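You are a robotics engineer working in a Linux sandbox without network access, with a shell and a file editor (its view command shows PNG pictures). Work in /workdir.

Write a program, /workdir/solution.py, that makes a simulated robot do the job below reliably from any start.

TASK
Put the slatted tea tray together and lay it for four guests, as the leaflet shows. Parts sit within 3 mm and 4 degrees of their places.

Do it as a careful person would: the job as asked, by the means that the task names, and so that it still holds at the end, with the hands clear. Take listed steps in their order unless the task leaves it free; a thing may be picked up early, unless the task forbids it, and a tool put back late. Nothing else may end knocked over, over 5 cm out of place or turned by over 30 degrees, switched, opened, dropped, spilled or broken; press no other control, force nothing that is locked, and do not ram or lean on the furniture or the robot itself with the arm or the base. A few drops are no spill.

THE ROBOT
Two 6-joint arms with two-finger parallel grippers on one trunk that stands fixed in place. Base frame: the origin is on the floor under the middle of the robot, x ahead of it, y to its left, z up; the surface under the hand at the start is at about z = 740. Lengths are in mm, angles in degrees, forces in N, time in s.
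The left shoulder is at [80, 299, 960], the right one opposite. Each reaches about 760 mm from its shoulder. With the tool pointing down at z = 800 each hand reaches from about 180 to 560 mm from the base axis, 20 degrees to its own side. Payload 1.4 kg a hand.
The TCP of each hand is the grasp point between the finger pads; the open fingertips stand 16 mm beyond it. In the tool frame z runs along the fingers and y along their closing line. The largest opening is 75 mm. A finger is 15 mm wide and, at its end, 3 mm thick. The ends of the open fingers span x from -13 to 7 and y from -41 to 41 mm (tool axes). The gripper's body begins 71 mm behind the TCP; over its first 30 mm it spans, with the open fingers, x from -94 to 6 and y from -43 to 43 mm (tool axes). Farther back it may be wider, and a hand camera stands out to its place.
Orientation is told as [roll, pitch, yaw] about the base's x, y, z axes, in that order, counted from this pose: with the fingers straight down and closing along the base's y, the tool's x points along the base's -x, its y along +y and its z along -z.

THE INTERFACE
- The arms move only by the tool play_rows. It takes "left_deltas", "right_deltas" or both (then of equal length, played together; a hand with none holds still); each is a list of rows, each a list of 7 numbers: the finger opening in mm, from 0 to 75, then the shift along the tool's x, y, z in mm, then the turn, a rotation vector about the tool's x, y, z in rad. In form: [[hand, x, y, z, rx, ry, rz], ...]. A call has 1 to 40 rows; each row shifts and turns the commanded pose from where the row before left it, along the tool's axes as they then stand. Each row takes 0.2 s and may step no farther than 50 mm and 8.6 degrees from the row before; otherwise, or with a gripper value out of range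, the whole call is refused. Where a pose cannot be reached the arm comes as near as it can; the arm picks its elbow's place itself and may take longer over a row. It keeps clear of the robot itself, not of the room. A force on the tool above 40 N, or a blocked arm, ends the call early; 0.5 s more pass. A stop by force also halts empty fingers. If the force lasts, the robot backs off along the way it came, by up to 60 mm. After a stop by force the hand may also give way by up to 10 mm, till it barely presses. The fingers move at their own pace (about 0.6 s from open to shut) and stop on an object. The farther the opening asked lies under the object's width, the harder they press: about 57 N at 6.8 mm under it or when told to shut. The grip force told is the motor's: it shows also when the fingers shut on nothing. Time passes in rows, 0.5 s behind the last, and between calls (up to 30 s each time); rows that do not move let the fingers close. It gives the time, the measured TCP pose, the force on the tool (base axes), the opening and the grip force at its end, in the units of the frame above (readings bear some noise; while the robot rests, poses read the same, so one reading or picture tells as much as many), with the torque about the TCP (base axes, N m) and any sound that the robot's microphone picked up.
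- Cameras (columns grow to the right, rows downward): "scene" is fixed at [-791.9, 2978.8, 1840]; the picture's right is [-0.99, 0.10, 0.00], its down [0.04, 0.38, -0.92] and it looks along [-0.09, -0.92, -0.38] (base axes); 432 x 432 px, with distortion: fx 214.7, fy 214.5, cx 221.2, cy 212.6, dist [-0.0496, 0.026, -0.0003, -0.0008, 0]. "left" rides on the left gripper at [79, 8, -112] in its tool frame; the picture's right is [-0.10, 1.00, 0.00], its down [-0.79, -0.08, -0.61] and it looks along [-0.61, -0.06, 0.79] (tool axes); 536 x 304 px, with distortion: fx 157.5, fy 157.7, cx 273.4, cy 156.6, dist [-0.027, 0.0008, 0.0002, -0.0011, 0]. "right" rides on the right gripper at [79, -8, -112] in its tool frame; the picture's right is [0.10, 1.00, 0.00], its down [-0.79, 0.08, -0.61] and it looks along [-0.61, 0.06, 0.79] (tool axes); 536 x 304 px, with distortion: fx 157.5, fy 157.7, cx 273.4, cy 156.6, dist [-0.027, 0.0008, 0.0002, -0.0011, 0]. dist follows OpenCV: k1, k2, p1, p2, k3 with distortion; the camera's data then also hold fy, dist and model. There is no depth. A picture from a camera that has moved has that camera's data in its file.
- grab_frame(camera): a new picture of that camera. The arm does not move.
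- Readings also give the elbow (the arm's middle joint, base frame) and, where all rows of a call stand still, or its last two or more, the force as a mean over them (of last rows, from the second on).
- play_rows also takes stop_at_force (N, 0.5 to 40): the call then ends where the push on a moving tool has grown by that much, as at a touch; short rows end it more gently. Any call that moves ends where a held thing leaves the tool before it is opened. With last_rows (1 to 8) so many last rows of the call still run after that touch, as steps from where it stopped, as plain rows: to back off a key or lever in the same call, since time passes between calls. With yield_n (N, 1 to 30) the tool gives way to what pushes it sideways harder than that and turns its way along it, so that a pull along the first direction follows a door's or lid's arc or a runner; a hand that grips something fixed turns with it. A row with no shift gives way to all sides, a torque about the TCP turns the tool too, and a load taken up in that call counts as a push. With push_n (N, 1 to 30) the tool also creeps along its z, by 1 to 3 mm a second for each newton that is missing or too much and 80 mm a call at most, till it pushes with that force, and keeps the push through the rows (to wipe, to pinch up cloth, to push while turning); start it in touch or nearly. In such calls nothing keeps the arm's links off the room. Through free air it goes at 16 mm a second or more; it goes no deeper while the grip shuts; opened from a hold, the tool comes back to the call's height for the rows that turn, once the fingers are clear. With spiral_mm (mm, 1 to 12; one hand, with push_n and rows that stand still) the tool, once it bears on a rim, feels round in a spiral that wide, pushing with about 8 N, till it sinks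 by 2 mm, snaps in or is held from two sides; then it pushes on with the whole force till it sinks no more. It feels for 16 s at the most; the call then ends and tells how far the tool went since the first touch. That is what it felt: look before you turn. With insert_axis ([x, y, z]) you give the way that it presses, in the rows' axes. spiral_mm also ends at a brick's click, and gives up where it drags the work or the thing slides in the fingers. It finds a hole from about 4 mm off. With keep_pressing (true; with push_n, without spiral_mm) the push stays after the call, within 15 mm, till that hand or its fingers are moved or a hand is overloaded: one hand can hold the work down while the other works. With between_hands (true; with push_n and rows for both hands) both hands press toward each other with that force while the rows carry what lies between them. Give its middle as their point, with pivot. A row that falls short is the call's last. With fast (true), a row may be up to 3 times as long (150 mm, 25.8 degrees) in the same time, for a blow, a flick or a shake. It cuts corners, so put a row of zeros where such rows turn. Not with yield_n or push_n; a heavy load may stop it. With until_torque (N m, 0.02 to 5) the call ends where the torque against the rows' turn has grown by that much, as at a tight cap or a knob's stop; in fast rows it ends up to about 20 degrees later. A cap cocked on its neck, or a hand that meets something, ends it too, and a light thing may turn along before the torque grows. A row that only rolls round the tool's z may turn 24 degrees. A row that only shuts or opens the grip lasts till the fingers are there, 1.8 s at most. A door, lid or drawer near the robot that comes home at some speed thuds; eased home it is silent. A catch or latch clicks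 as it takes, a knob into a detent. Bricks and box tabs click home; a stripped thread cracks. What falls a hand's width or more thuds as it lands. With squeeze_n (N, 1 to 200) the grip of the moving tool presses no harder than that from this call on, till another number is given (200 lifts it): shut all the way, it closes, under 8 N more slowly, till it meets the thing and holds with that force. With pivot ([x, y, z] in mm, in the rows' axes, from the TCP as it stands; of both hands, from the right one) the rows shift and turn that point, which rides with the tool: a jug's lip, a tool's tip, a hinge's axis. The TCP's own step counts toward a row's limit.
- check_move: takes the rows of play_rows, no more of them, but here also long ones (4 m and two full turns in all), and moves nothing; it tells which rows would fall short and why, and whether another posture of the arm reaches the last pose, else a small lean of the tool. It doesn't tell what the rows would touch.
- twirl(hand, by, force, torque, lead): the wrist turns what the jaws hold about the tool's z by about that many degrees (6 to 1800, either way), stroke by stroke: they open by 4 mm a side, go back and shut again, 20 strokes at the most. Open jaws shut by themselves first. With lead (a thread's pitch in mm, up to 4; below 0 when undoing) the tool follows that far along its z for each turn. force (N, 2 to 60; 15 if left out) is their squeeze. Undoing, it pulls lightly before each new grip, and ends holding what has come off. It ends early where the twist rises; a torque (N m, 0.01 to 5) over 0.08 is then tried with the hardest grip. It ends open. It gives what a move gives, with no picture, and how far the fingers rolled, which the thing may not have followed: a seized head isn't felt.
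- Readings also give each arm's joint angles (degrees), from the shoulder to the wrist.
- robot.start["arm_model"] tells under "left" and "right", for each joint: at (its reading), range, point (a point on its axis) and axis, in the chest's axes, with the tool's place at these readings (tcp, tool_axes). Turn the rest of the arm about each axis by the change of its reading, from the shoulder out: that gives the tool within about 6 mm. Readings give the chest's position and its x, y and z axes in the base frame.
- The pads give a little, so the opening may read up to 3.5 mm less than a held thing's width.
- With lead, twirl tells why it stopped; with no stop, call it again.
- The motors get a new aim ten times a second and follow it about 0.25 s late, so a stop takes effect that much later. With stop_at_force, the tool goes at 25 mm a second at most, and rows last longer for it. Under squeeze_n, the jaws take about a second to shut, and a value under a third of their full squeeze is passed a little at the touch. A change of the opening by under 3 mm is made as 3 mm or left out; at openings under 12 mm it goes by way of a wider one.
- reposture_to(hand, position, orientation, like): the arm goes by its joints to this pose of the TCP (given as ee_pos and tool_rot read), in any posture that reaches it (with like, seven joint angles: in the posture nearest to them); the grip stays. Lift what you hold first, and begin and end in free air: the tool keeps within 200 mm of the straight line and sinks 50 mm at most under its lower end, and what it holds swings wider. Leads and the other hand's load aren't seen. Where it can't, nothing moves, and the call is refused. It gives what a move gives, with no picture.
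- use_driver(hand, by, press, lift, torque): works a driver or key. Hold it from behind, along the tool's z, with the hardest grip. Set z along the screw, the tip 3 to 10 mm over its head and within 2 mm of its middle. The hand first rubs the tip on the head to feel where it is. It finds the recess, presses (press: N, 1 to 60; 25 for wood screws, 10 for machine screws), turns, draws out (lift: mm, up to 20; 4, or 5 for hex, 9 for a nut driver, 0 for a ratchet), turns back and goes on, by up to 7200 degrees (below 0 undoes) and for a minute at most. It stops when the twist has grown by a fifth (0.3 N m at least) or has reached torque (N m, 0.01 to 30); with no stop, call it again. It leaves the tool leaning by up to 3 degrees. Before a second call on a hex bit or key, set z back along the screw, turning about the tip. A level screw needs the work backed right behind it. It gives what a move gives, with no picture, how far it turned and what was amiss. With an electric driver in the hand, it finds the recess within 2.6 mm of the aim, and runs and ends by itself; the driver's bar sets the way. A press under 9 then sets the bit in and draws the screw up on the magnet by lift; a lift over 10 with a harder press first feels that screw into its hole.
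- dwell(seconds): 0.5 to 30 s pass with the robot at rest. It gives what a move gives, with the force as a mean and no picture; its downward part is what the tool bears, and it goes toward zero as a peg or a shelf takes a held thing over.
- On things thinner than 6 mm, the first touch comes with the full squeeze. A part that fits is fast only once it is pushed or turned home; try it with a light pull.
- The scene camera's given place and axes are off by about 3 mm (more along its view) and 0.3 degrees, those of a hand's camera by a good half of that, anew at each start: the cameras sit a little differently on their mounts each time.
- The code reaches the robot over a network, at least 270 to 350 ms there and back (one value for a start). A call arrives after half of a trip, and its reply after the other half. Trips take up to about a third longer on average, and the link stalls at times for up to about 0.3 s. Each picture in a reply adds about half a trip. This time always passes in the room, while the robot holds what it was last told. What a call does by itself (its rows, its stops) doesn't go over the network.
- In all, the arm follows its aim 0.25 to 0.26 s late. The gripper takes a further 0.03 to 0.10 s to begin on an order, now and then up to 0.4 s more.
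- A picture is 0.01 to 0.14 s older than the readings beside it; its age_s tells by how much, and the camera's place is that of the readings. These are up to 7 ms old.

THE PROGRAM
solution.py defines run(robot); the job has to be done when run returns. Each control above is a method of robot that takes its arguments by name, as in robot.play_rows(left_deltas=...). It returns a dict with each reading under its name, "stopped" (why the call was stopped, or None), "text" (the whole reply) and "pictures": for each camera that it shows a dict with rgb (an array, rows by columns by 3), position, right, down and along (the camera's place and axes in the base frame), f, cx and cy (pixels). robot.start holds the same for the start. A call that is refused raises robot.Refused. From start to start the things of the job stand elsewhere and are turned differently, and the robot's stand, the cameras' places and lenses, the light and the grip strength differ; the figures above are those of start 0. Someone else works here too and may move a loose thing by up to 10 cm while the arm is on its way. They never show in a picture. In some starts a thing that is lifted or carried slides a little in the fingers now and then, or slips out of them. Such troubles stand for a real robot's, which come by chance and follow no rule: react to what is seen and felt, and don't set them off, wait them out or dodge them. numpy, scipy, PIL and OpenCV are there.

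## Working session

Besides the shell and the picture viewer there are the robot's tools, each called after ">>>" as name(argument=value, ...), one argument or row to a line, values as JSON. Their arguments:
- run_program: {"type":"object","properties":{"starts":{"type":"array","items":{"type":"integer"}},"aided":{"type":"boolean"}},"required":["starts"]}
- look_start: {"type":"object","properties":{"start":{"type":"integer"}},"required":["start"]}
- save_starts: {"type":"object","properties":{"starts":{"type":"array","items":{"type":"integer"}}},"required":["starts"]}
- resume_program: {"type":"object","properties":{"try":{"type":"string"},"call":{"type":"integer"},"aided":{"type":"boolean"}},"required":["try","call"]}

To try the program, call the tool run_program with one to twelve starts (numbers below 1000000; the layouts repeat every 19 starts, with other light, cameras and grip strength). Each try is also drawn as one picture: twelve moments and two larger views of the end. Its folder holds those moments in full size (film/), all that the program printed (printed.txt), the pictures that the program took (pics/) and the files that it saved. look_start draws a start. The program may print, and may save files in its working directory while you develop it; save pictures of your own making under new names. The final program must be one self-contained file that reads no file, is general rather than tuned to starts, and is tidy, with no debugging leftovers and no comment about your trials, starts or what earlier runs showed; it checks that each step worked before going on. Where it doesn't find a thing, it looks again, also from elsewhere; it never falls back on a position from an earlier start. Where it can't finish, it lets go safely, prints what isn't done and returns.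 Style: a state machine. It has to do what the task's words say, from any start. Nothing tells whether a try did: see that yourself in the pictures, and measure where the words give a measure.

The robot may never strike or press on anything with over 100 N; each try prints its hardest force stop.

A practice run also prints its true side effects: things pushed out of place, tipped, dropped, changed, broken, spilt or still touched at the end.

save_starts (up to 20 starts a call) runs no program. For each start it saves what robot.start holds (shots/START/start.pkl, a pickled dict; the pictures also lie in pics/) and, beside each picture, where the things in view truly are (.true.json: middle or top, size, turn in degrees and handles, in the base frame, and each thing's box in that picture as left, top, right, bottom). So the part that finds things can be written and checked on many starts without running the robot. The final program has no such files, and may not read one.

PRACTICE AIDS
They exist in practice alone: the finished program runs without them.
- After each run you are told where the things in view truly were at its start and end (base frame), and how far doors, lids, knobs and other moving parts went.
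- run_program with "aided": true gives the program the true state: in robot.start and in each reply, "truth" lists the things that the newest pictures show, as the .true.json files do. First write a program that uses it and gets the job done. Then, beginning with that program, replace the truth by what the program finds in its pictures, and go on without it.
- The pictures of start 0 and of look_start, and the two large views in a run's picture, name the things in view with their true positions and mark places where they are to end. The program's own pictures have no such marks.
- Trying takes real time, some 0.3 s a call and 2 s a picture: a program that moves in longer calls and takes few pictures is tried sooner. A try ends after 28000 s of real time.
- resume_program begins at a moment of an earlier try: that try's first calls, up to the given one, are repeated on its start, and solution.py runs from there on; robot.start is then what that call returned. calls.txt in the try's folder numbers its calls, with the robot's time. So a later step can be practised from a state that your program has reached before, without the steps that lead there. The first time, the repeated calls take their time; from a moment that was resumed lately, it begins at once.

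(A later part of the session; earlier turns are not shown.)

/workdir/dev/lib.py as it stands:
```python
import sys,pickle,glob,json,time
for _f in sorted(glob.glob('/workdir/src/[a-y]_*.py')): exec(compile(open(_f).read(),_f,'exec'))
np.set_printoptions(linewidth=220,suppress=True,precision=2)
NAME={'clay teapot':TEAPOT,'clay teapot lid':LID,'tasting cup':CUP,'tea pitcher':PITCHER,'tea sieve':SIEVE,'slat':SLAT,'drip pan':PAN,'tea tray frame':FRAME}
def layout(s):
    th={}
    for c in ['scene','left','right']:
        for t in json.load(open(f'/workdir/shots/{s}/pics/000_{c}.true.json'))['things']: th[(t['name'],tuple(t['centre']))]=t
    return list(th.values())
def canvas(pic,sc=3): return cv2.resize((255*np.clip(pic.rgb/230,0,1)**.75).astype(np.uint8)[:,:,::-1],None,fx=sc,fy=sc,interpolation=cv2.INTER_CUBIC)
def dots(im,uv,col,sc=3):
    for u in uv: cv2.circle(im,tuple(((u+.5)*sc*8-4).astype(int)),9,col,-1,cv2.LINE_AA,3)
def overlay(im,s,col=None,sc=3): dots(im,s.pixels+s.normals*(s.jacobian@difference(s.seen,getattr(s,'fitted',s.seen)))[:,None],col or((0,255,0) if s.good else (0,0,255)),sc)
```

```bash
cd /workdir; cat src/g_job.py src/z_dev.py; cat build.py
```

```text
# --------------------------------------------------------------------------------------------------------------- job

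class Goal:
    """A place that the leaflet gives for a part, in the axes of what it sits on. From `entry` above it the way down is
    narrow, and `play` is how closely the part has to be lined up there."""

    def __init__(self, name, shape, base, place, entry, play):
        self.name, self.shape, self.base, self.place, self.entry, self.play = name, shape, base, place, entry, play
        self.gap = 2.5 if shape is SLAT and base else 4.5
        self.part, self.tries, self.done = None, 0, False

    @property
    def pose(self):
        return self.place if self.base is None else self.base.pose @ self.place

    def misses(self, part):
        """How far a part is off sideways, in height, in turn and in lean."""
        off = inverse(self.pose) @ part.pose
        return length(off[:2, 3]), off[2, 3], abs(wrap(heading(off), self.shape.period)) if self.shape.period else 0.0, lean(off)

    def is_met_by(self, part, allowance=0.0):
        aside, above, turned, leaning = self.misses(part)
        within = min(2.7, (2.5 if self.entry > 10 else 1.8) + 0.2 * self.tries + allowance)
        return not part.lost and aside < within and turned < within + 0.7 and abs(above) < 3 and leaning < 4


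def leaflet_steps(world):
    frame, top = world.frame, FRAME.height
    (teapot,), (pitcher,) = world.of(TEAPOT), world.of(PITCHER)
    return [Goal("drip pan", PAN, frame, flat(0, 0, FRAME.floor), 19, 1.2),
            *[Goal(f"slat {i + 1}", SLAT, frame, flat(40 * i - 100, 0, FRAME.ledge_top), 16, 0.7) for i in range(6)],
            Goal("pitcher", PITCHER, frame, flat(60, 35, top, 180), 7, 0.9),
            Goal("teapot", TEAPOT, frame, flat(-60, 35, top), 7, 0.9),
            Goal("sieve", SIEVE, pitcher, flat(0, 0, PITCHER.height - 13), 18, 0.9),
            Goal("lid", LID, teapot, flat(0, 0, TEAPOT.height - 8), 13, 0.8),
            *[Goal(f"cup {i + 1}", CUP, frame, flat(62 * i - 93, -47, top), 7, 1.0) for i in range(4)]]


class Job:
    """The state machine: each state is a method that returns the next one."""

    def __init__(self, robot):
        self.robot, self.hands = robot, [Hand(robot, "left"), Hand(robot, "right")]
        self.world = World(self.hands)
        self.goals = leaflet_steps(self.world)
        self.hand, self.parked = self.hands[0], set()
        self.goal = self.stop = self.part = self.grips = self.grip = self.turn = None
        self.banned, self.searches, self.troubles = [], 0, 0

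    def run(self):
        state = self.survey
        while state:
            try:
                state = state()
            except Trouble as trouble:
                print(f"{state.__name__}: {trouble}")
                self.troubles += 1
                state = self.recover if self.troubles < 25 else self.give_up if state != self.give_up else None
        undone = [goal.name for goal in self.goals if not goal.done]
        print("Not done: " + ", ".join(undone) if undone else "The tray is laid.")

    # ---- states

    def survey(self):
        for hand in self.hands:
            hand.anchor()
            self.world.look(hand, self.robot.start["pictures"][hand.side])
        for hand in self.hands:
            self.sweep(hand, 480, (-40, -5, 30, 65))
        return self.choose

    def choose(self):
        """Take the first step that is not done, and the part for it that is easiest to get."""
        goal = next((goal for goal in self.goals if not goal.done), None)
        if goal is None:
            return self.inspect
        if goal is not self.goal:
            self.goal, self.banned, self.searches = goal, [], 0
        taken = [other.part for other in self.goals if other.done]
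        parts = [part for part in self.world.of(goal.shape) if part not in taken and not part.lost]
        if goal.base.lost or not parts:
            return self.search
        for other, part in product(self.goals, parts):
            if other.shape is goal.shape and not other.done and other.is_met_by(part):
                self.settle(other, part)
                return self.choose
        if goal.tries > 7:
            return self.give_up
        plans = {part: Planner(self.world, part).plan(goal.pose, self.banned) for part in parts}
        self.part = min(plans, key=lambda part: plans[part].cost - 1000 * (part.pose[2, 3] > TABLE + 5) - 40 * (part is self.part))
        cost, self.hand, self.grips, self.grip, spot = plans[self.part]
        if cost == np.inf:
            print(f"no way to take a {goal.shape.name} to its place")
            return self.search
        self.stop = goal if spot is None else Goal("table", goal.shape, None, spot, 8, 3.0)
        return self.reach

    def search(self):
        """Look round again, from other places each time."""
        self.searches += 1
        if self.searches > 5:
            return self.give_up
        lost = [part for part in self.world.parts if part.lost and part.shape in (self.goal.shape, self.goal.base.shape)]
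        for part in lost:
            for spin in (0, 50, -50) if part.local is not None else ():
                if part.lost:
                    self.view(part.pose[:3, 3], 230, spin)
        for hand in self.hands:
            if any(part.lost for part in lost) or not lost:
                self.sweep(hand, (330, 620, 230)[self.searches % 3], np.arange(-70, 95, 32) + 5 * self.searches)
        return self.choose

    def reach(self):
        """Bring the open hand over the part and make sure that the part is still there."""
        hand, part, grips = self.hand, self.part, self.grips
        self.use(hand)
        planned = part.pose
        hand.opening = Planner(self.world, part).pick_opening(grips)
        hand.follow(Planner(self.world).route(hand, raised(self.grasp_pose(), grips.entry + 40)))
        for _ in range(2):
            self.world.look(hand)
            if part.in_view or part.lost:
                break
            hand.rise(25)
        else:
            part.misses += 1
        change = inverse(planned) @ part.pose
        if part.lost or length(change[:2, 3]) > 15 or part.shape.period and abs(wrap(heading(change))) > 15:
            return self.choose
        if Planner(self.world, part).pick_costs(hand, grips, part.resting, hand.opening)[self.grip] == np.inf:
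            self.banned.append((hand, grips, self.grip))
            return self.choose if len(self.banned) < 20 else self.give_up
        return self.grasp

    def grasp(self):
        hand, part, grips, world = self.hand, self.part, self.grips, self.world
        for height, play in ((grips.entry, 2.0), (0, 1.5)):
            if not self.line_up(lambda: raised(self.grasp_pose(), height), play, 4):
                raise Trouble(f"the {part.shape.name} is not where it was")
        hand.fingers(0, squeeze_n=grips.squeeze)
        if not self.holds():
            self.banned.append((hand, grips, self.grip))
            raise Trouble(f"the fingers closed to {hand.width} mm on the {part.shape.name}")
        world.attach(part, hand)
        world.blur(part, (1, 1.5, 0.7, 1, 1, 1.5))
        give = difference(grips.approach[self.grip], grips.held[self.grip])
        options = [inverse(nudge(give * share)) @ part.local for share in (1, 0.66, 0.33, 0)]
        hand.rise(max(35, self.goal.entry + 15), 40)
        if length(give) > 1:
            world.pick_likeliest(hand, hand.picture(), part, options)
            world.blur(part, LOOSE / 2)
        return self.carry

    def carry(self):
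        hand, part, stop = self.hand, self.part, self.stop
        self.world.look(hand)
        if not self.holds():
            raise Trouble(f"the {part.shape.name} has left the fingers")
        planner = Planner(self.world, part)
        self.turn = planner.turn_for(hand, stop.pose, self.grips.release)
        if self.turn is None:
            return self.put_aside
        hand.follow(planner.route(hand, raised(self.place_pose(), stop.entry + (32 if part.shape is PAN else 18))), 110)
        self.world.blur(part, (1, 0.2, 1, 0.3, 1.5, 0.3))
        self.world.look(hand)
        if stop.base and stop.base.lost:
            return self.put_aside
        return self.set_down

    def put_aside(self):
        """Find a spot on the table for a held part that cannot go to its place as it is held."""
        planner = Planner(self.world, self.part)
        spots = planner.free_spots()
        costs = planner.costs(self.hand, spots @ inverse(self.part.local), self.grips.release)
        if not len(spots) or costs.min() == np.inf:
            return self.give_up
        spot = spots[np.argmin(costs + 0.03 * length(spots[:, :2, 3] - self.part.pose[:2, 3]))]
        self.stop = Goal("table", self.part.shape, None, spot, 8, 3.0)
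        return self.carry

    def set_down(self):
        """Line the part up just over its place and lower it, until it is seen to sit there."""
        hand, part, stop = self.hand, self.part, self.stop
        stop.tries += 1
        for attempt in range(6):
            self.line_up(lambda: raised(self.place_pose(), stop.entry), stop.play, 6)
            if not self.holds():
                raise Trouble(f"the {part.shape.name} has left the fingers")
            hand.shift(raised(self.place_pose(), -3.5), 14, learn=False)
            self.world.look(hand)
            if stop.entry > 10 and stop.misses(part)[1] > stop.gap:
                self.feel_in()
            aside, above, turned, _ = stop.misses(part)
            if above < stop.gap and aside < max(stop.play, 1.3) + 0.15 * attempt + (stop.entry > 10) and turned < 1.5 + stop.play:
                return self.let_go
            hand.rise(stop.entry + 6, 30)
            self.world.look(hand)
        if stop.base is None:
            hand.shift(raised(self.place_pose(), -3.5), 14, learn=False)
            return self.let_go
        self.banned.append((hand, self.grips, self.grip))
        return self.put_aside

    def let_go(self):
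        hand, part, stop = self.hand, self.part, self.stop
        self.world.attach(part, stop.base)
        self.world.blur(part, (0.8, 0.8, 1.5, 1.5, 1.5, 1))
        if part.shape is not SLAT or stop.base is None:
            self.world.seat(part, stop.place[2, 3])
        hand.fingers(self.grips.release)
        hand.rise(self.grips.entry + 8, 30)
        return self.check

    def check(self):
        """Look at the part that was let go, from two heights."""
        self.hand.opening = WIDE_OPEN
        for height in (10, 35):
            self.hand.rise(height)
            self.world.look(self.hand)
        return self.choose

    def inspect(self):
        """Look the finished tray over, and go back to whatever has shifted."""
        for x in (-50, 50):
            self.view(apply(self.world.frame.pose, np.array([[x, 0, FRAME.height]]))[0], 220)
        for goal in self.goals:
            goal.done = goal.shape in (PAN, SLAT) or goal.is_met_by(goal.part, 0.5)
        return self.finish if all(goal.done for goal in self.goals) else self.choose

    def finish(self):
        for hand in self.hands:
            self.park(hand)

    def recover(self):
        """After trouble: carry on with a part that is still held, or else open the hand, back off and look again."""
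        hand, part = self.hand, self.part
        if part and part.parent is hand:
            if self.holds():
                self.world.blur(part, LOOSE / 2)
                hand.rise(20, 30)
                return self.carry
            self.world.drop(part)
        if hand.opening < WIDE_OPEN:
            hand.fingers(hand.opening or self.grips.opening)
        hand.rise(max(0, min(70, TABLE + 200 - hand.pose[2, 3])), 40)
        hand.opening = WIDE_OPEN
        self.world.look(hand)
        return self.choose

    def give_up(self):
        """Set down what is held, open the hand and move clear."""
        hand, part = self.hand, self.part
        if part and part.parent is hand:
            gap = -Planner(self.world, part).depths(apply(part.pose, sole(part.shape)), 0)[0]
            hand.shift(raised(hand.pose, -gap - 1), 25, learn=False)
            self.world.attach(part, None)
            hand.fingers(self.grips.release)
            hand.rise(self.grips.entry + 20, 30)
        return self.finish

    # ---- what the states are made of

    def grasp_pose(self):
        return self.part.resting @ self.grips.approach[self.grip]

    def place_pose(self):
        return self.stop.pose @ self.turn @ inverse(self.part.local)

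    def holds(self):
        return -6 < self.hand.width - self.grips.width < (12 if self.grips.least_cost else 3.5) and self.hand.width > 2

    def settle(self, goal, part):
        goal.part, goal.done, part.covered = part, True, part.shape is PAN
        self.world.attach(part, goal.base)
        self.world.seat(part, goal.place[2, 3])

    def line_up(self, target, play, tries):
        """Move to a pose that the pictures keep correcting; each correction is made on a short way down from above,
        since the joints stick in very small steps. Returns whether the part stayed in its place."""
        hand, first = self.hand, target()
        for attempt in range(tries):
            if attempt:
                hand.shift(raised(target(), 8), 40, learn=False)
            hand.shift(target(), 25 if attempt else 40)
            self.world.look(hand)
            if self.part.lost or length(target()[:3, 3] - first[:3, 3]) > 12:
                return False
            off = target() @ inverse(hand.pose)
            ends = apply(hand.pose, np.zeros((1, 3))) if self.part.parent is not hand else apply(self.part.pose, sole(self.part.shape))
            if length((apply(off, ends) - ends)[:, :2]).max() < play and abs((apply(off, ends) - ends)[:, 2].mean()) < 2:
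                break
        return True

    def feel_in(self):
        """Slide a part that has caught on an edge round its place, bearing lightly on it, so that it drops in."""
        hand, angle = self.hand, np.radians(np.arange(0, 720, 45))
        radius = 3.5 * np.sin(angle / 4) ** 0.5
        way = [flat(r * np.cos(a), r * np.sin(a), -5) @ self.place_pose() for r, a in zip(radius, angle)]
        hand.follow(hand.joints_for(np.array(way + [raised(self.place_pose(), -3)]))[0], 10, learn=False)
        self.world.blur(self.part, (0.7, 0.3, 0.7, 0.5, 2, 0.5))
        self.world.blur(self.stop.base, (1, 1, 0, 0, 0, 0.5))
        self.world.look(hand)

    def use(self, hand):
        """Make room for one arm by parking the other."""
        for other in self.hands:
            if other is not hand:
                self.park(other)
        self.hand = hand
        self.parked.discard(hand)

    def park(self, hand):
        if hand not in self.parked:
            self.hand, hand.opening = hand, WIDE_OPEN
            hand.follow(Planner(self.world).route(hand, flat(205, 510 * hand.sign, 1000, 55 * hand.sign) @ pose(R=DOWN)), 200)
            self.parked.add(hand)

    def view(self, point, height, spin=0.0, hands=None):
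        """Look at a point with the nearest hand that can."""
        planner = Planner(self.world)
        for hand in hands or sorted(self.hands, key=lambda hand: length(point - hand.shoulder)):
            tool = planner.viewpoint(hand, point, height, spin)
            if tool is not None:
                self.use(hand)
                hand.opening = WIDE_OPEN
                hand.follow(planner.route(hand, tool), 200)
                return self.world.look(hand)

    def sweep(self, hand, radius, bearings):
        for bearing in bearings:
            self.view(turn(2, hand.sign * bearing) @ (radius, 0, TABLE - hand.shoulder[2]) + hand.shoulder, 330, hands=[hand])


def run(robot):
    Job(robot).run()


# ---- dev hooks
import pickle, time as _time, traceback, builtins
_trace=[]
def print(*a):
    if not _trace: _trace.append(open('trace.txt','w'))
    builtins.print(*a,file=_trace[0],flush=True)
    if str(a[0]).startswith(('SUMMARY','Traceback')): builtins.print(*a)
np.set_printoptions(linewidth=220, suppress=True, precision=1)
_NAME={'clay teapot':TEAPOT,'clay teapot lid':LID,'tasting cup':CUP,'tea pitcher':PITCHER,'tea sieve':SIEVE,'slat':SLAT,'drip pan':PAN,'tea tray frame':FRAME}
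class _Rec:
    def __init__(s,robot): s.r=robot;s.Refused=robot.Refused;s.start=robot.start;s.log=[];s.n=0;s.truth=robot.start.get('truth');s.t=0
    def __getattr__(s,name):
        def call(**k):
            try: o=getattr(s.r,name)(**k)
            except s.Refused as e: s.log.append((name,k,str(e)));print('   REFUSED',name,e);raise
            s.n+=1;s.t=o.get('time',s.t)
            if name=='grab_frame': s.truth=o.get('truth')
            s.log.append((name,k,{a:({c:{x:y for x,y in p.items() if x!='rgb'} for c,p in b.items()} if a=='pictures' else b) for a,b in o.items()}))
            extra=[l for l in o['text'].split('\n') if not l.startswith(('time','left_','right_','chest')) and 'joints allow' not in l] if name!='grab_frame' else []
            if extra: print('   TEXT',s.n,extra)
            return o
        return call
def _truth_of(rec,part,ref=None):
    ts=[t for t in rec.truth or [] if _NAME.get(t['name']) is part.shape]
    if not ts or part.local is None: return None
    t=min(ts,key=lambda t:length(np.array(t['centre'][:2])-part.pose[:2,3]))
    return t if length(np.array(t['centre'][:2])-part.pose[:2,3])<35 else None
def _rel(rec,job):
    p,st=job.part,job.stop
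    if p is None or st is None or p.local is None: return ''
    off=inverse(st.pose)@p.pose;s=''
    if length(off[:2,3])<30:
        s=f" est {off[:3,3]} yaw {wrap(heading(off),p.shape.period or 1e-9):.1f} lean {lean(off):.1f}"
        t,b=_truth_of(rec,p),st.base and _truth_of(rec,st.base)
        if t and b:
            by=b['yaw']+(180 if st.base.shape is FRAME and abs(wrap(b['yaw']-heading(st.base.pose)))>90 else 0)
            o=inverse(flat(*b['centre'][:2],b['centre'][2]-st.base.shape.height/2,by)@st.place)@flat(*t['centre'][:2],t['centre'][2]-p.shape.height/2,t['yaw'])
            s+=f" TRUE {o[:3,3]} yaw {wrap(heading(o),p.shape.period or 1e-9):.1f} tilt {t.get('tilt')}"
    if job.hand and job.grip is not None and p.parent is not job.hand:
        if job._state in('reach','grasp'): s+=f" grasp {difference(job.hand.pose,job.grasp_pose())}"
    if p.parent is job.hand: s+=f" inhand {difference(job.grips.held[job.grip],inverse(p.local))}"
    if job._state in('reach','grasp','recover','search','check') and (t:=_truth_of(rec,p)): s+=f" T{t['centre']} {t['yaw']} {t['tilt']}"
    return s
def run(robot):
    rec=_Rec(robot);job=Job(rec);job._state='';looks=[];look=job.world.look
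    def logged(hand,shot=None):
        t0=_time.time();pic=look(hand,shot);W=job.world;p=job.part
        looks.append(dict(n=0 if shot else rec.n,side=hand.side,state=job._state,cam=hand.camera,mount=hand.mount,width=hand.width,truth=rec.truth,parts=[(q.shape.name,q.pose,q.in_view,q.lost) for q in W.known()]))
        sg=getattr(p,'sighting',None)
        print(f"   {looks[-1]['n']:4d} {hand.side[0]} see {sum(q.in_view for q in W.parts):2d}{'F' if W.frame.in_view else ' '}",'' if p is None else f"{'P%.2f'%sg.agreement if p.in_view else '--'}",[q.shape.name for q in W.known() if q.lost] or '',_rel(rec,job))
        return pic
    job.world.look=logged
    for name in 'survey choose search reach grasp carry put_aside set_down let_go check inspect finish recover give_up feel_in'.split():
        def wrapped(f=getattr(job,name),name=name):
            job._state=name;info=''
            if name=='reach':
                G=job.grips.held[job.grip];info=f"{job.goal.name} {job.hand.side} fam {GRIPS[job.part.shape].index(job.grips)} at {job.part.pose[:3,3]} tilt {180-lean(G):.0f} to {job.stop.name} {job.stop.pose[:2,3]}"
            if name in('carry','check'): info=f'width {job.hand.width}'
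            if name not in('choose','let_go'): print(f'{rec.t:6.0f}s {name} {info}')
            return f()
        wrapped.__name__=name;setattr(job,name,wrapped)
    if 'DEV' in globals(): DEV(job,rec)
    try: job.run()
    except Exception: print(traceback.format_exc())
    finally:
        pickle.dump(dict(log=rec.log,looks=looks,start={k:v for k,v in robot.start.items() if k!='pictures'},bare=job.world.bare,white=job.world.white),open('log.pkl','wb'))
        print('SUMMARY',f'troubles {job.troubles}',[(g.name,g.tries) for g in job.goals if g.tries!=1],'undone',[g.name for g in job.goals if not g.done])
import glob,sys
files=sorted(glob.glob('/workdir/src/[a-y]_*.py'))+([] if 'final' in sys.argv else ['/workdir/src/z_dev.py'])
open('/workdir/solution.py','w').write('\n'.join(open(f).read().rstrip()+'\n' for f in files))
```

```bash
cd /workdir; ls dev; ls -d runs/* 2>/dev/null | tail -8; cat dev/runlib.py; cat dev/crop.py; cat dev/sub.py
```

```text
ba.py
base.py
col.py
crop.py
crops.py
errs.py
ex1.py
ex2.py
ex3.py
ex4.py
exlib.py
flex.py
fr.py
gfit.py
kfit.py
kin.py
leaf.py
leaf2.py
lib.py
mapv.py
mount.py
moves.py
old_solution.py
ortho.py
pin.py
plan.py
poses.py
replay.py
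res.py
runlib.py
selfv.py
sh.py
st.py
stack.py
sub.py
sync.py
t1.py
t2.py
tomo.py
top.py
vis0.py
runs/013_start5
runs/013_start8
runs/014_start8
runs/015_start8
runs/016_start8
runs/017_start8
runs/018_start8
runs/019_start8
from lib import *
from PIL import Image
class Run:
    def __init__(s,name):
        s.dir=f'/workdir/runs/{name}';s.L=pickle.load(open(s.dir+'/log.pkl','rb'));s.looks={l['n']:l for l in s.L['looks'] if l['n']}
        files=sorted([f for f in glob.glob(s.dir+'/pics/*.png') if '/000_' not in f],key=lambda f:int(f.split('/')[-1].split('_')[0]));s.file=dict(zip(sorted(s.looks),files))
        if len(files)!=len(s.looks): print('COUNT',len(files),len(s.looks))
        s.calls=[c for c in s.L['log'] if isinstance(c[2],dict)]
    def pic(s,n):
        l=s.looks[n];side=l['side'];shot=dict(s.calls[n-1][2]['pictures'][side]);shot['rgb']=np.array(Image.open(s.file[n]).convert('RGB'))
        p=Picture(shot,WOOD);p.mask(Gripper(1 if side=='left' else -1),l['width'],l['mount']);return p
    def parts(s,n):
        by={x.name:x for x in SHAPES};return [(by[a],T,v,lost) for a,T,v,lost in s.looks[n]['parts']]
    def draw(s,n,sc=3,crop=None,mark=True):
        p=s.pic(n);im=canvas(p,sc);back=inverse(s.looks[n]['cam']);P=s.parts(n)
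        for i,(sh,T,v,lost) in enumerate(P if mark else []):
            g=Sighting(sh,back@T);g.trace(p,[(a,inverse(back@b)) for j,(a,b,_,l) in enumerate(P) if j!=i and not l]);dots(im,g.pixels,(0,255,0) if v else (0,0,255) if lost else (255,128,0),sc)
        if crop: im=im[crop[1]*sc:crop[3]*sc,crop[0]*sc:crop[2]*sc]
        return np.ascontiguousarray(im[::-1,::-1])
def sheet(ims,cols,name='v/a.png'):
    while len(ims)%cols: ims.append(np.zeros_like(ims[0]))
    cv2.imwrite('/workdir/'+name,np.vstack([np.hstack(ims[i:i+cols]) for i in range(0,len(ims),cols)]))
if __name__=='__main__':
    R=Run(sys.argv[1]);mode=sys.argv[2];ns=[int(a) for a in sys.argv[3:]]
    ims=[R.draw(n,*((6,(213,90,333,200)) if mode[0]=='c' else (3,(150,50,400,250)) if mode[0]=='m' else (2,None) if mode[0]=='s' else (3,None)),mark=not mode.endswith('-')) for n in ns]
    for im,n in zip(ims,ns): cv2.putText(im,str(n),(5,20),0,.7,(0,255,255),2)
    sheet(ims,min(len(ims),2) if mode[0] in 'cms' else 1)
from runlib import *
# crop.py SHAPE MARK RUN:n,n,... : crops round a part
shape={s.name.split()[-1]:s for s in SHAPES}[sys.argv[1]];mark=sys.argv[2]=='1';ims=[]
for a in sys.argv[3:]:
    name,ns=a.split(':');R=Run(name)
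    for n in map(int,ns.split(',')):
        l=R.looks[n];back=inverse(l['cam']);tool=l['cam']@inverse(l['mount'])
        T=min([T for sh,T,v,lost in R.parts(n) if sh is shape],key=lambda T:length(T[:3,3]-tool[:3,3]));p=R.pic(n)
        Q=apply(back@T,np.array([[0,0,shape.height/2]]));c=p.project(Q)[0];h=int(np.clip(1.7*max(shape.half)*158/Q[0,2],20,100));c=np.clip(c,h,p.size-h).astype(int)
        im=cv2.resize(R.draw(n,8,(c[0]-h,c[1]-h,c[0]+h,c[1]+h),mark),(400,400),interpolation=cv2.INTER_AREA);cv2.putText(im,f'{name[4:]} {n}',(5,20),0,.6,(0,255,255),2);ims.append(im)
sheet(ims,min(len(ims),4))
def sub(f,*pairs):
    f='/workdir/'+f;s=open(f).read()
    for a,b in pairs:
        assert s.count(a)==1,(f,a,s.count(a))
        s=s.replace(a,b)
    open(f,'w').write(s)
def between(f,a,b,new):
    f='/workdir/'+f;s=open(f).read();assert s.count(a)==1,(a,s.count(a));i=s.index(a);j=s.index(b,i+1) if b else len(s);open(f,'w').write(s[:i]+new+s[j:])
```

```bash
cd /workdir; cat dev/ba.py; cat dev/st.py dev/errs.py
```

```text
# calibrate shapes against the truth: python3 dev/ba.py stride run...
from runlib import *
_j=Sighting.judge
def judge(s,p,o,w,f): s.offset,s.w=o,w;_j(s,p,o,w,f)
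Sighting.judge=judge
def fields(sh,E):
    P,O=E[:,POINT],E[:,OUTWARD];r=unit(P*(1,1,0));Z=np.tile(UP,(len(P),1));F={};m=lambda a:a[:,None]*1.0
    if sh in(SLAT,PAN,FRAME):
        outer=(P*O).sum(1)>0
        for k,a in enumerate('xy'):
            F[a]=O*m(outer&(np.abs(O[:,k])>.5))
            if sh is FRAME: F['in'+a]=-O*m(~outer&(np.abs(O[:,k])>.5))
        if sh is PAN: F['z']=Z
        return F
    loop_=(sh.brim if sh is LID else sh.mouth)[0];C=P-O*1.2;d=length(C[:,None]-loop_);rim=d.min(1)<0.9
    T=E[:,TANGENT];side=((np.cross(O,T))*(sh._eye-P)).sum(1)
    outer=(unit(np.cross(T,sh._eye-P))*O).sum(1)>0
    F['r']=r*m(rim);F['z']=Z*m(rim);F['tout']=O*m(rim&outer&(E[:,CONTRAST]!=BRIGHT).any(1));F['tself']=O*m(rim&outer&(E[:,CONTRAST]==BRIGHT).all(1));F['tin']=O*m(rim&~outer)
    if sh is PITCHER:
        a=np.degrees(np.arctan2(P[:,1],P[:,0]))
        for k in(0,10,20,35): F[f'lip{k}']=r*m(rim*np.interp(np.abs(a),[0,10,20,35,55],np.array([0,10,20,35,55])==k))
        F['lipz']=Z*m(rim*np.exp(-(a/17)**2))
    body=~rim&(np.abs(sh.body.distance(P))<.5)
    if sh in(PITCHER,CUP,TEAPOT):
        for k,z in enumerate(sh.body.z): F[f'b{z:.0f}']=r*m(body*np.interp(P[:,2],sh.body.z,np.arange(len(sh.body.z))==k))
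    if sh is TEAPOT:
        for nm,sg in(('sp',1),('ha',-1)):
            on=~rim&~body&(P[:,0]*sg>0);pts=(sh.spout if sg>0 else sh.handle);i=length(P[:,None]-pts[0]).argmin(1);N=np.cross(pts[1][i],(0,1,0));u=i/(len(pts[0])-1)
            for k in range(4):
                h=np.interp(u,np.linspace(0,1,4),np.arange(4)==k);F[f'{nm}n{k}']=N*m(on*h);F[f'{nm}t{k}']=O*m(on*h)
    return F
def process(R,n):
    l=R.looks[n];items=[];others=[]
    for sh,T,v,lost in R.parts(n):
        ts=[t for t in l['truth'] or [] if NAME.get(t['name']) is sh]
        t=ts and min(ts,key=lambda t:length(np.array(t['centre'][:2])-T[:2,3]))
        if lost: continue
        if t and length(np.array(t['centre'][:2])-T[:2,3])<25 and v:
            z=t['foot_top_z'][0];yaw=heading(T)+(wrap(t['yaw']-heading(T),sh.period) if sh.period else 0)
            rest=t['tilt']==0 and z in(740,776,788) or (sh in(LID,SIEVE) and z>800 and l['width']>70)
            items.append((sh,T,flat(*t['centre'][:2],z,yaw),rest))
        else: others.append((sh,T))
    fixed=[i for i in items if i[3]]
    if len(fixed)<3: return
    A=np.array([i[1][:2,3] for i in fixed]);B=np.array([i[2][:2,3] for i in fixed]);a,b=A-A.mean(0),B-B.mean(0);th=np.degrees(np.arctan2((a[:,0]*b[:,1]-a[:,1]*b[:,0]).sum(),(a*b).sum()))
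    G=flat(*B.mean(0),0,th)@flat(*-A.mean(0),0);cam=G@l['cam'];back=inverse(cam);pic=R.pic(n);k=len(items)
    seen=[back@(T if rest else G@E) for sh,E,T,rest in items]
    M=np.vstack([carry_over(S) for S in seen]);C=M@np.diag([3,3,3,1,1,1.])**2@M.T+np.diag(np.concatenate([[.4,.4,.05,.03,.03,.4] if i[3] else [2,2,3,2,2,2] for i in items])**2)
    S=align(pic,[(i[0],s) for i,s in zip(items,seen)],C,[(sh,back@G@T) for sh,T in others])
    rows=[]
    for j,(s,s0) in enumerate(zip(S,seen)):
        if not s.good or length(s.eye)>420: continue
        s.shape._eye=s.eye;J=np.zeros((len(s.w),6*k));J[:,6*j:6*j+6]=s.jacobian
        rows.append((J,s.offset-s.jacobian@difference(s.seen,s0),s.w,{(s.shape.name,a):(s.jacobian[:,:3]*f).sum(1) for a,f in fields(s.shape,s.edges).items()}|{('px',s.shape.name):1.0*(s.edges[:,CONTRAST]==s.shape.contrast).all(1)}))
    return rows and (rows,C)
if __name__=='__main__':
    D=[]
    for a in sys.argv[2:]:
        name,*rng=a.split(':');R=Run(name);ns=[n for n in sorted(R.looks) if not rng or int(rng[0])<=n<=int(rng[1])]
        D+=[d for d in(process(R,n) for n in ns[::int(sys.argv[1])]) if d]
    keys=sorted({k for rows,_ in D for r in rows for k in r[3]});H=np.zeros((len(keys),)*2);g=np.zeros(len(keys))
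    for rows,C in D:
        J,y,w=(np.concatenate([r[i] for r in rows]) for i in range(3));S=np.vstack([np.stack([r[3].get(k,0*r[1]) for k in keys],1) for r in rows])
        X=np.linalg.inv(J.T@(J*w[:,None])+np.linalg.inv(C));B=S.T@(J*w[:,None]);H+=S.T@(S*w[:,None])-B@X@B.T;g+=S.T@(w*y)-B@X@(J.T@(w*y))
    print(len(D),'pictures')
    for px in(1e-3,1):
        Cv=np.linalg.inv(H+np.diag([1/(px if k[0]=='px' else 1.0)**2 for k in keys])*10);x=Cv@g
        for nm in sorted({k[0] for k in keys}):
            if nm!='px' or px==1: print(f'{nm:9s}',*[f'{k[1]} {x[i]:+.1f}'+('?' if Cv[i,i]>.03 else '') for i,k in enumerate(keys) if k[0]==nm and Cv[i,i]<.09])
        print()
import sys,re
# compact state listing: st.py RUN [from_time] [to_time]
f=f'/workdir/runs/{sys.argv[1]}/trace.txt';a=float(sys.argv[2]) if len(sys.argv)>2 else 0;b=float(sys.argv[3]) if len(sys.argv)>3 else 1e9
t=0;n=0;line='';looks=0
def flush():
    global line
    if line: print(line)
    line=''
for l in open(f):
    l=l.rstrip();m=re.match(r'\s*(\d+)s (\w+) ?(.*)',l)
    if m: t=int(m[1])
    k=re.match(r'\s*(\d+) [lr] see',l)
    if k: n=int(k[1])
    if not a<=t<=b: continue
    if m:
        if m[2]=='reach': flush();line=f'{t}s #{n} '+re.sub(r'\s+',' ',m[3])+' |'
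        else: line+=f' {m[2]}'
    elif k: line+='.' if 'P' in l.split('see')[1][:8] else '-'
    else: line+=' !'+l.strip()[:110]+'!'
flush()
import re,sys,numpy as np
np.set_printoptions(linewidth=200,suppress=True,precision=1)
for run in sys.argv[1:]:
    import os
    f=f'/workdir/runs/{run}/trace.txt'
    if not os.path.exists(f): f=f'/workdir/runs/{run}/printed.txt'
    goal='';state='';acc={}
    for l in open(f):
        m=re.match(r'\s*\d+s (\w+) (.*)',l)
        if m:
            state=m[1]
            if state=='reach': goal=re.split(' left| right',m[2])[0]
        m=re.search(r'est \[(.*?)\] yaw (\S+) lean (\S+) TRUE \[(.*?)\] yaw (\S+)',l)
        if m and state in('set_down','feel_in','carry','check'):
            e=np.r_[np.array(m[1].split(),float),float(m[2])];t=np.r_[np.array(m[4].split(),float),float(m[5])]
            acc.setdefault((goal,state=='check'),[]).append((e-t,t))
    print(run)
    for (g,c),v in acc.items():
        if not c:
            d=np.array([a for a,b in v]);ch=acc.get((g,True))
            print(f'  {g:9s} n{len(v):3d} err',d.mean(0),'sd',d.std(0),'| after: err',ch and ch[-1][0],'true',ch and ch[-1][1])
```

```bash
cd /workdir; for s in 0 5 16; do python3 dev/st.py 013_start$s | grep -E " lid " | cut -c1-260; done; grep -A32 "reach lid" runs/013_start16/trace.txt | head -44 | cut -c1-200
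```

```text
887s #618 lid left fam 0 at [350.4 766. 739.9] tilt 10 to lid [443.6 411.8] |. grasp.... carry.. set_down-- check-- search--------------- search--------------- search-------.-
1398s #943 lid left fam 0 at [447.2 399.3 842.6] tilt 0 to lid [444.4 411.2] |. grasp.- !grasp: the lid is not where it was! recover- search.
1419s #954 lid left fam 0 at [447.5 399.3 842.6] tilt 0 to lid [444.4 411.1] |. grasp.. carry.. set_down.- check.- search--.
1464s #981 lid left fam 0 at [443.1 413.4 837.7] tilt 0 to lid [444.6 411.1] |. grasp- !grasp: the lid is not where it was! recover. inspect.- search. inspect.- search. inspect.- search give_up finish !Not done: lid! !SUMMARY troubles 2 [('lid', 2), ('cup 2', 
745s #501 lid left fam 0 at [262. 773.2 740. ] tilt 0 to lid [389.4 417.9] |. grasp.. carry.. set_down.- check..
753s #524 lid left fam 0 at [190.4 765.1 740. ] tilt 0 to lid [349.4 405.5] |. grasp..... carry.- set_down-- check-- search--. !no way to take a lid to its place! search------------ !no way to take a lid to its place! search------------ !no way to take a lid t
   753s reach lid left fam 0 at [190.4 765.1 740. ] tilt 0 to lid [349.4 405.5]
    526 l see  9F P1.00   grasp [-0.3  1.3 57.  -0.8  0.3  0.2] T[188.0, 767.0, 754.0] -11.0 0
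   759s grasp 
    528 l see  7F P0.96   grasp [-1.6  0.4 16.6 -0.3 -0.1 -0.1] T[188.0, 767.0, 754.0] -11.0 0
    530 l see  7F P0.92   grasp [ 1.7 -1.2  4.   0.4  0.2  0.1] T[188.0, 767.0, 754.0] -11.0 0
    533 l see  7F P0.96   grasp [ 1.1  0.2  2.1 -0.   0.  -0.3] T[188.0, 767.0, 754.0] -11.0 0
    536 l see  7F P0.96   grasp [ 1.5 -0.7  0.4  0.4  0.1 -0.1] T[188.0, 767.0, 754.0] -11.0 0
    539 l see  7F P0.96   grasp [-0.9 -0.3  0.9 -0.  -0.1 -0.3] T[188.0, 767.0, 754.0] -11.0 0
   780s carry width 13.2
    542 l see  8F P1.00   inhand [ 1.3  0.  -1.2  0.1  0.1  0.1]
    544 l see 11F --   est [-0.5 -3.3 31.1] yaw -0.0 lean 0.4 TRUE [-1. -3. 37.] yaw -0.0 tilt 1 inhand [ 1.3  0.  -1.2  0.1  0.1  0.1]
   785s set_down 
    546 l see 11F --   est [-0.3 -0.1 13.1] yaw -0.0 lean 0.1 TRUE [-1.  0. 19.] yaw -0.0 tilt 1 inhand [ 1.3  0.  -1.2  0.1  0.1  0.1]
    548 l see 11F --   est [ 0.6  0.  -3.6] yaw 0.0 lean 0.2 TRUE [0. 0. 2.] yaw -0.0 tilt 1 inhand [ 1.3  0.  -1.2  0.1  0.1  0.1]
   795s check width 21.3
    552 l see 12F -- ['lid']  est [0.6 0.  0. ] yaw 0.0 lean 0.0 TRUE [0. 0. 0.] yaw -0.0 tilt 0 T[354.0, 410.0, 851.0] 7.0 0
    554 l see 13F -- ['lid']  est [0.5 0.1 0. ] yaw -0.0 lean 0.0 TRUE [0. 0. 0.] yaw -0.0 tilt 0 T[354.0, 410.0, 851.0] 7.0 0
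   798s search 
    556 l see 13F -- ['lid']  est [ 0.5  0.  -0. ] yaw 0.0 lean 0.0 TRUE [0. 0. 0.] yaw -0.0 tilt 0 T[354.0, 410.0, 851.0] 7.0 0
    558 l see 11F -- ['lid']  est [0.6 0.  0. ] yaw 0.0 lean 0.0 TRUE [0. 0. 0.] yaw -0.0 tilt 0 T[354.0, 410.0, 851.0] 7.0 0
    560 l see 14F P0.76  
no way to take a lid to its place
   809s search 
    562 l see 10F --  
    564 l see 10F --  
    566 l see 10F --  
    568 l see 10F --  
    570 l see  9F --  
    572 l see  4F --  
    575 r see  3F --  
    577 r see  6F --  
    579 r see  3F --  
    581 r see  0  --  
```

```bash
cd /workdir/dev; python3 crop.py lid 1 013_start16:528,539,542,544,546,548,552,554
```

```text
(no output)
```

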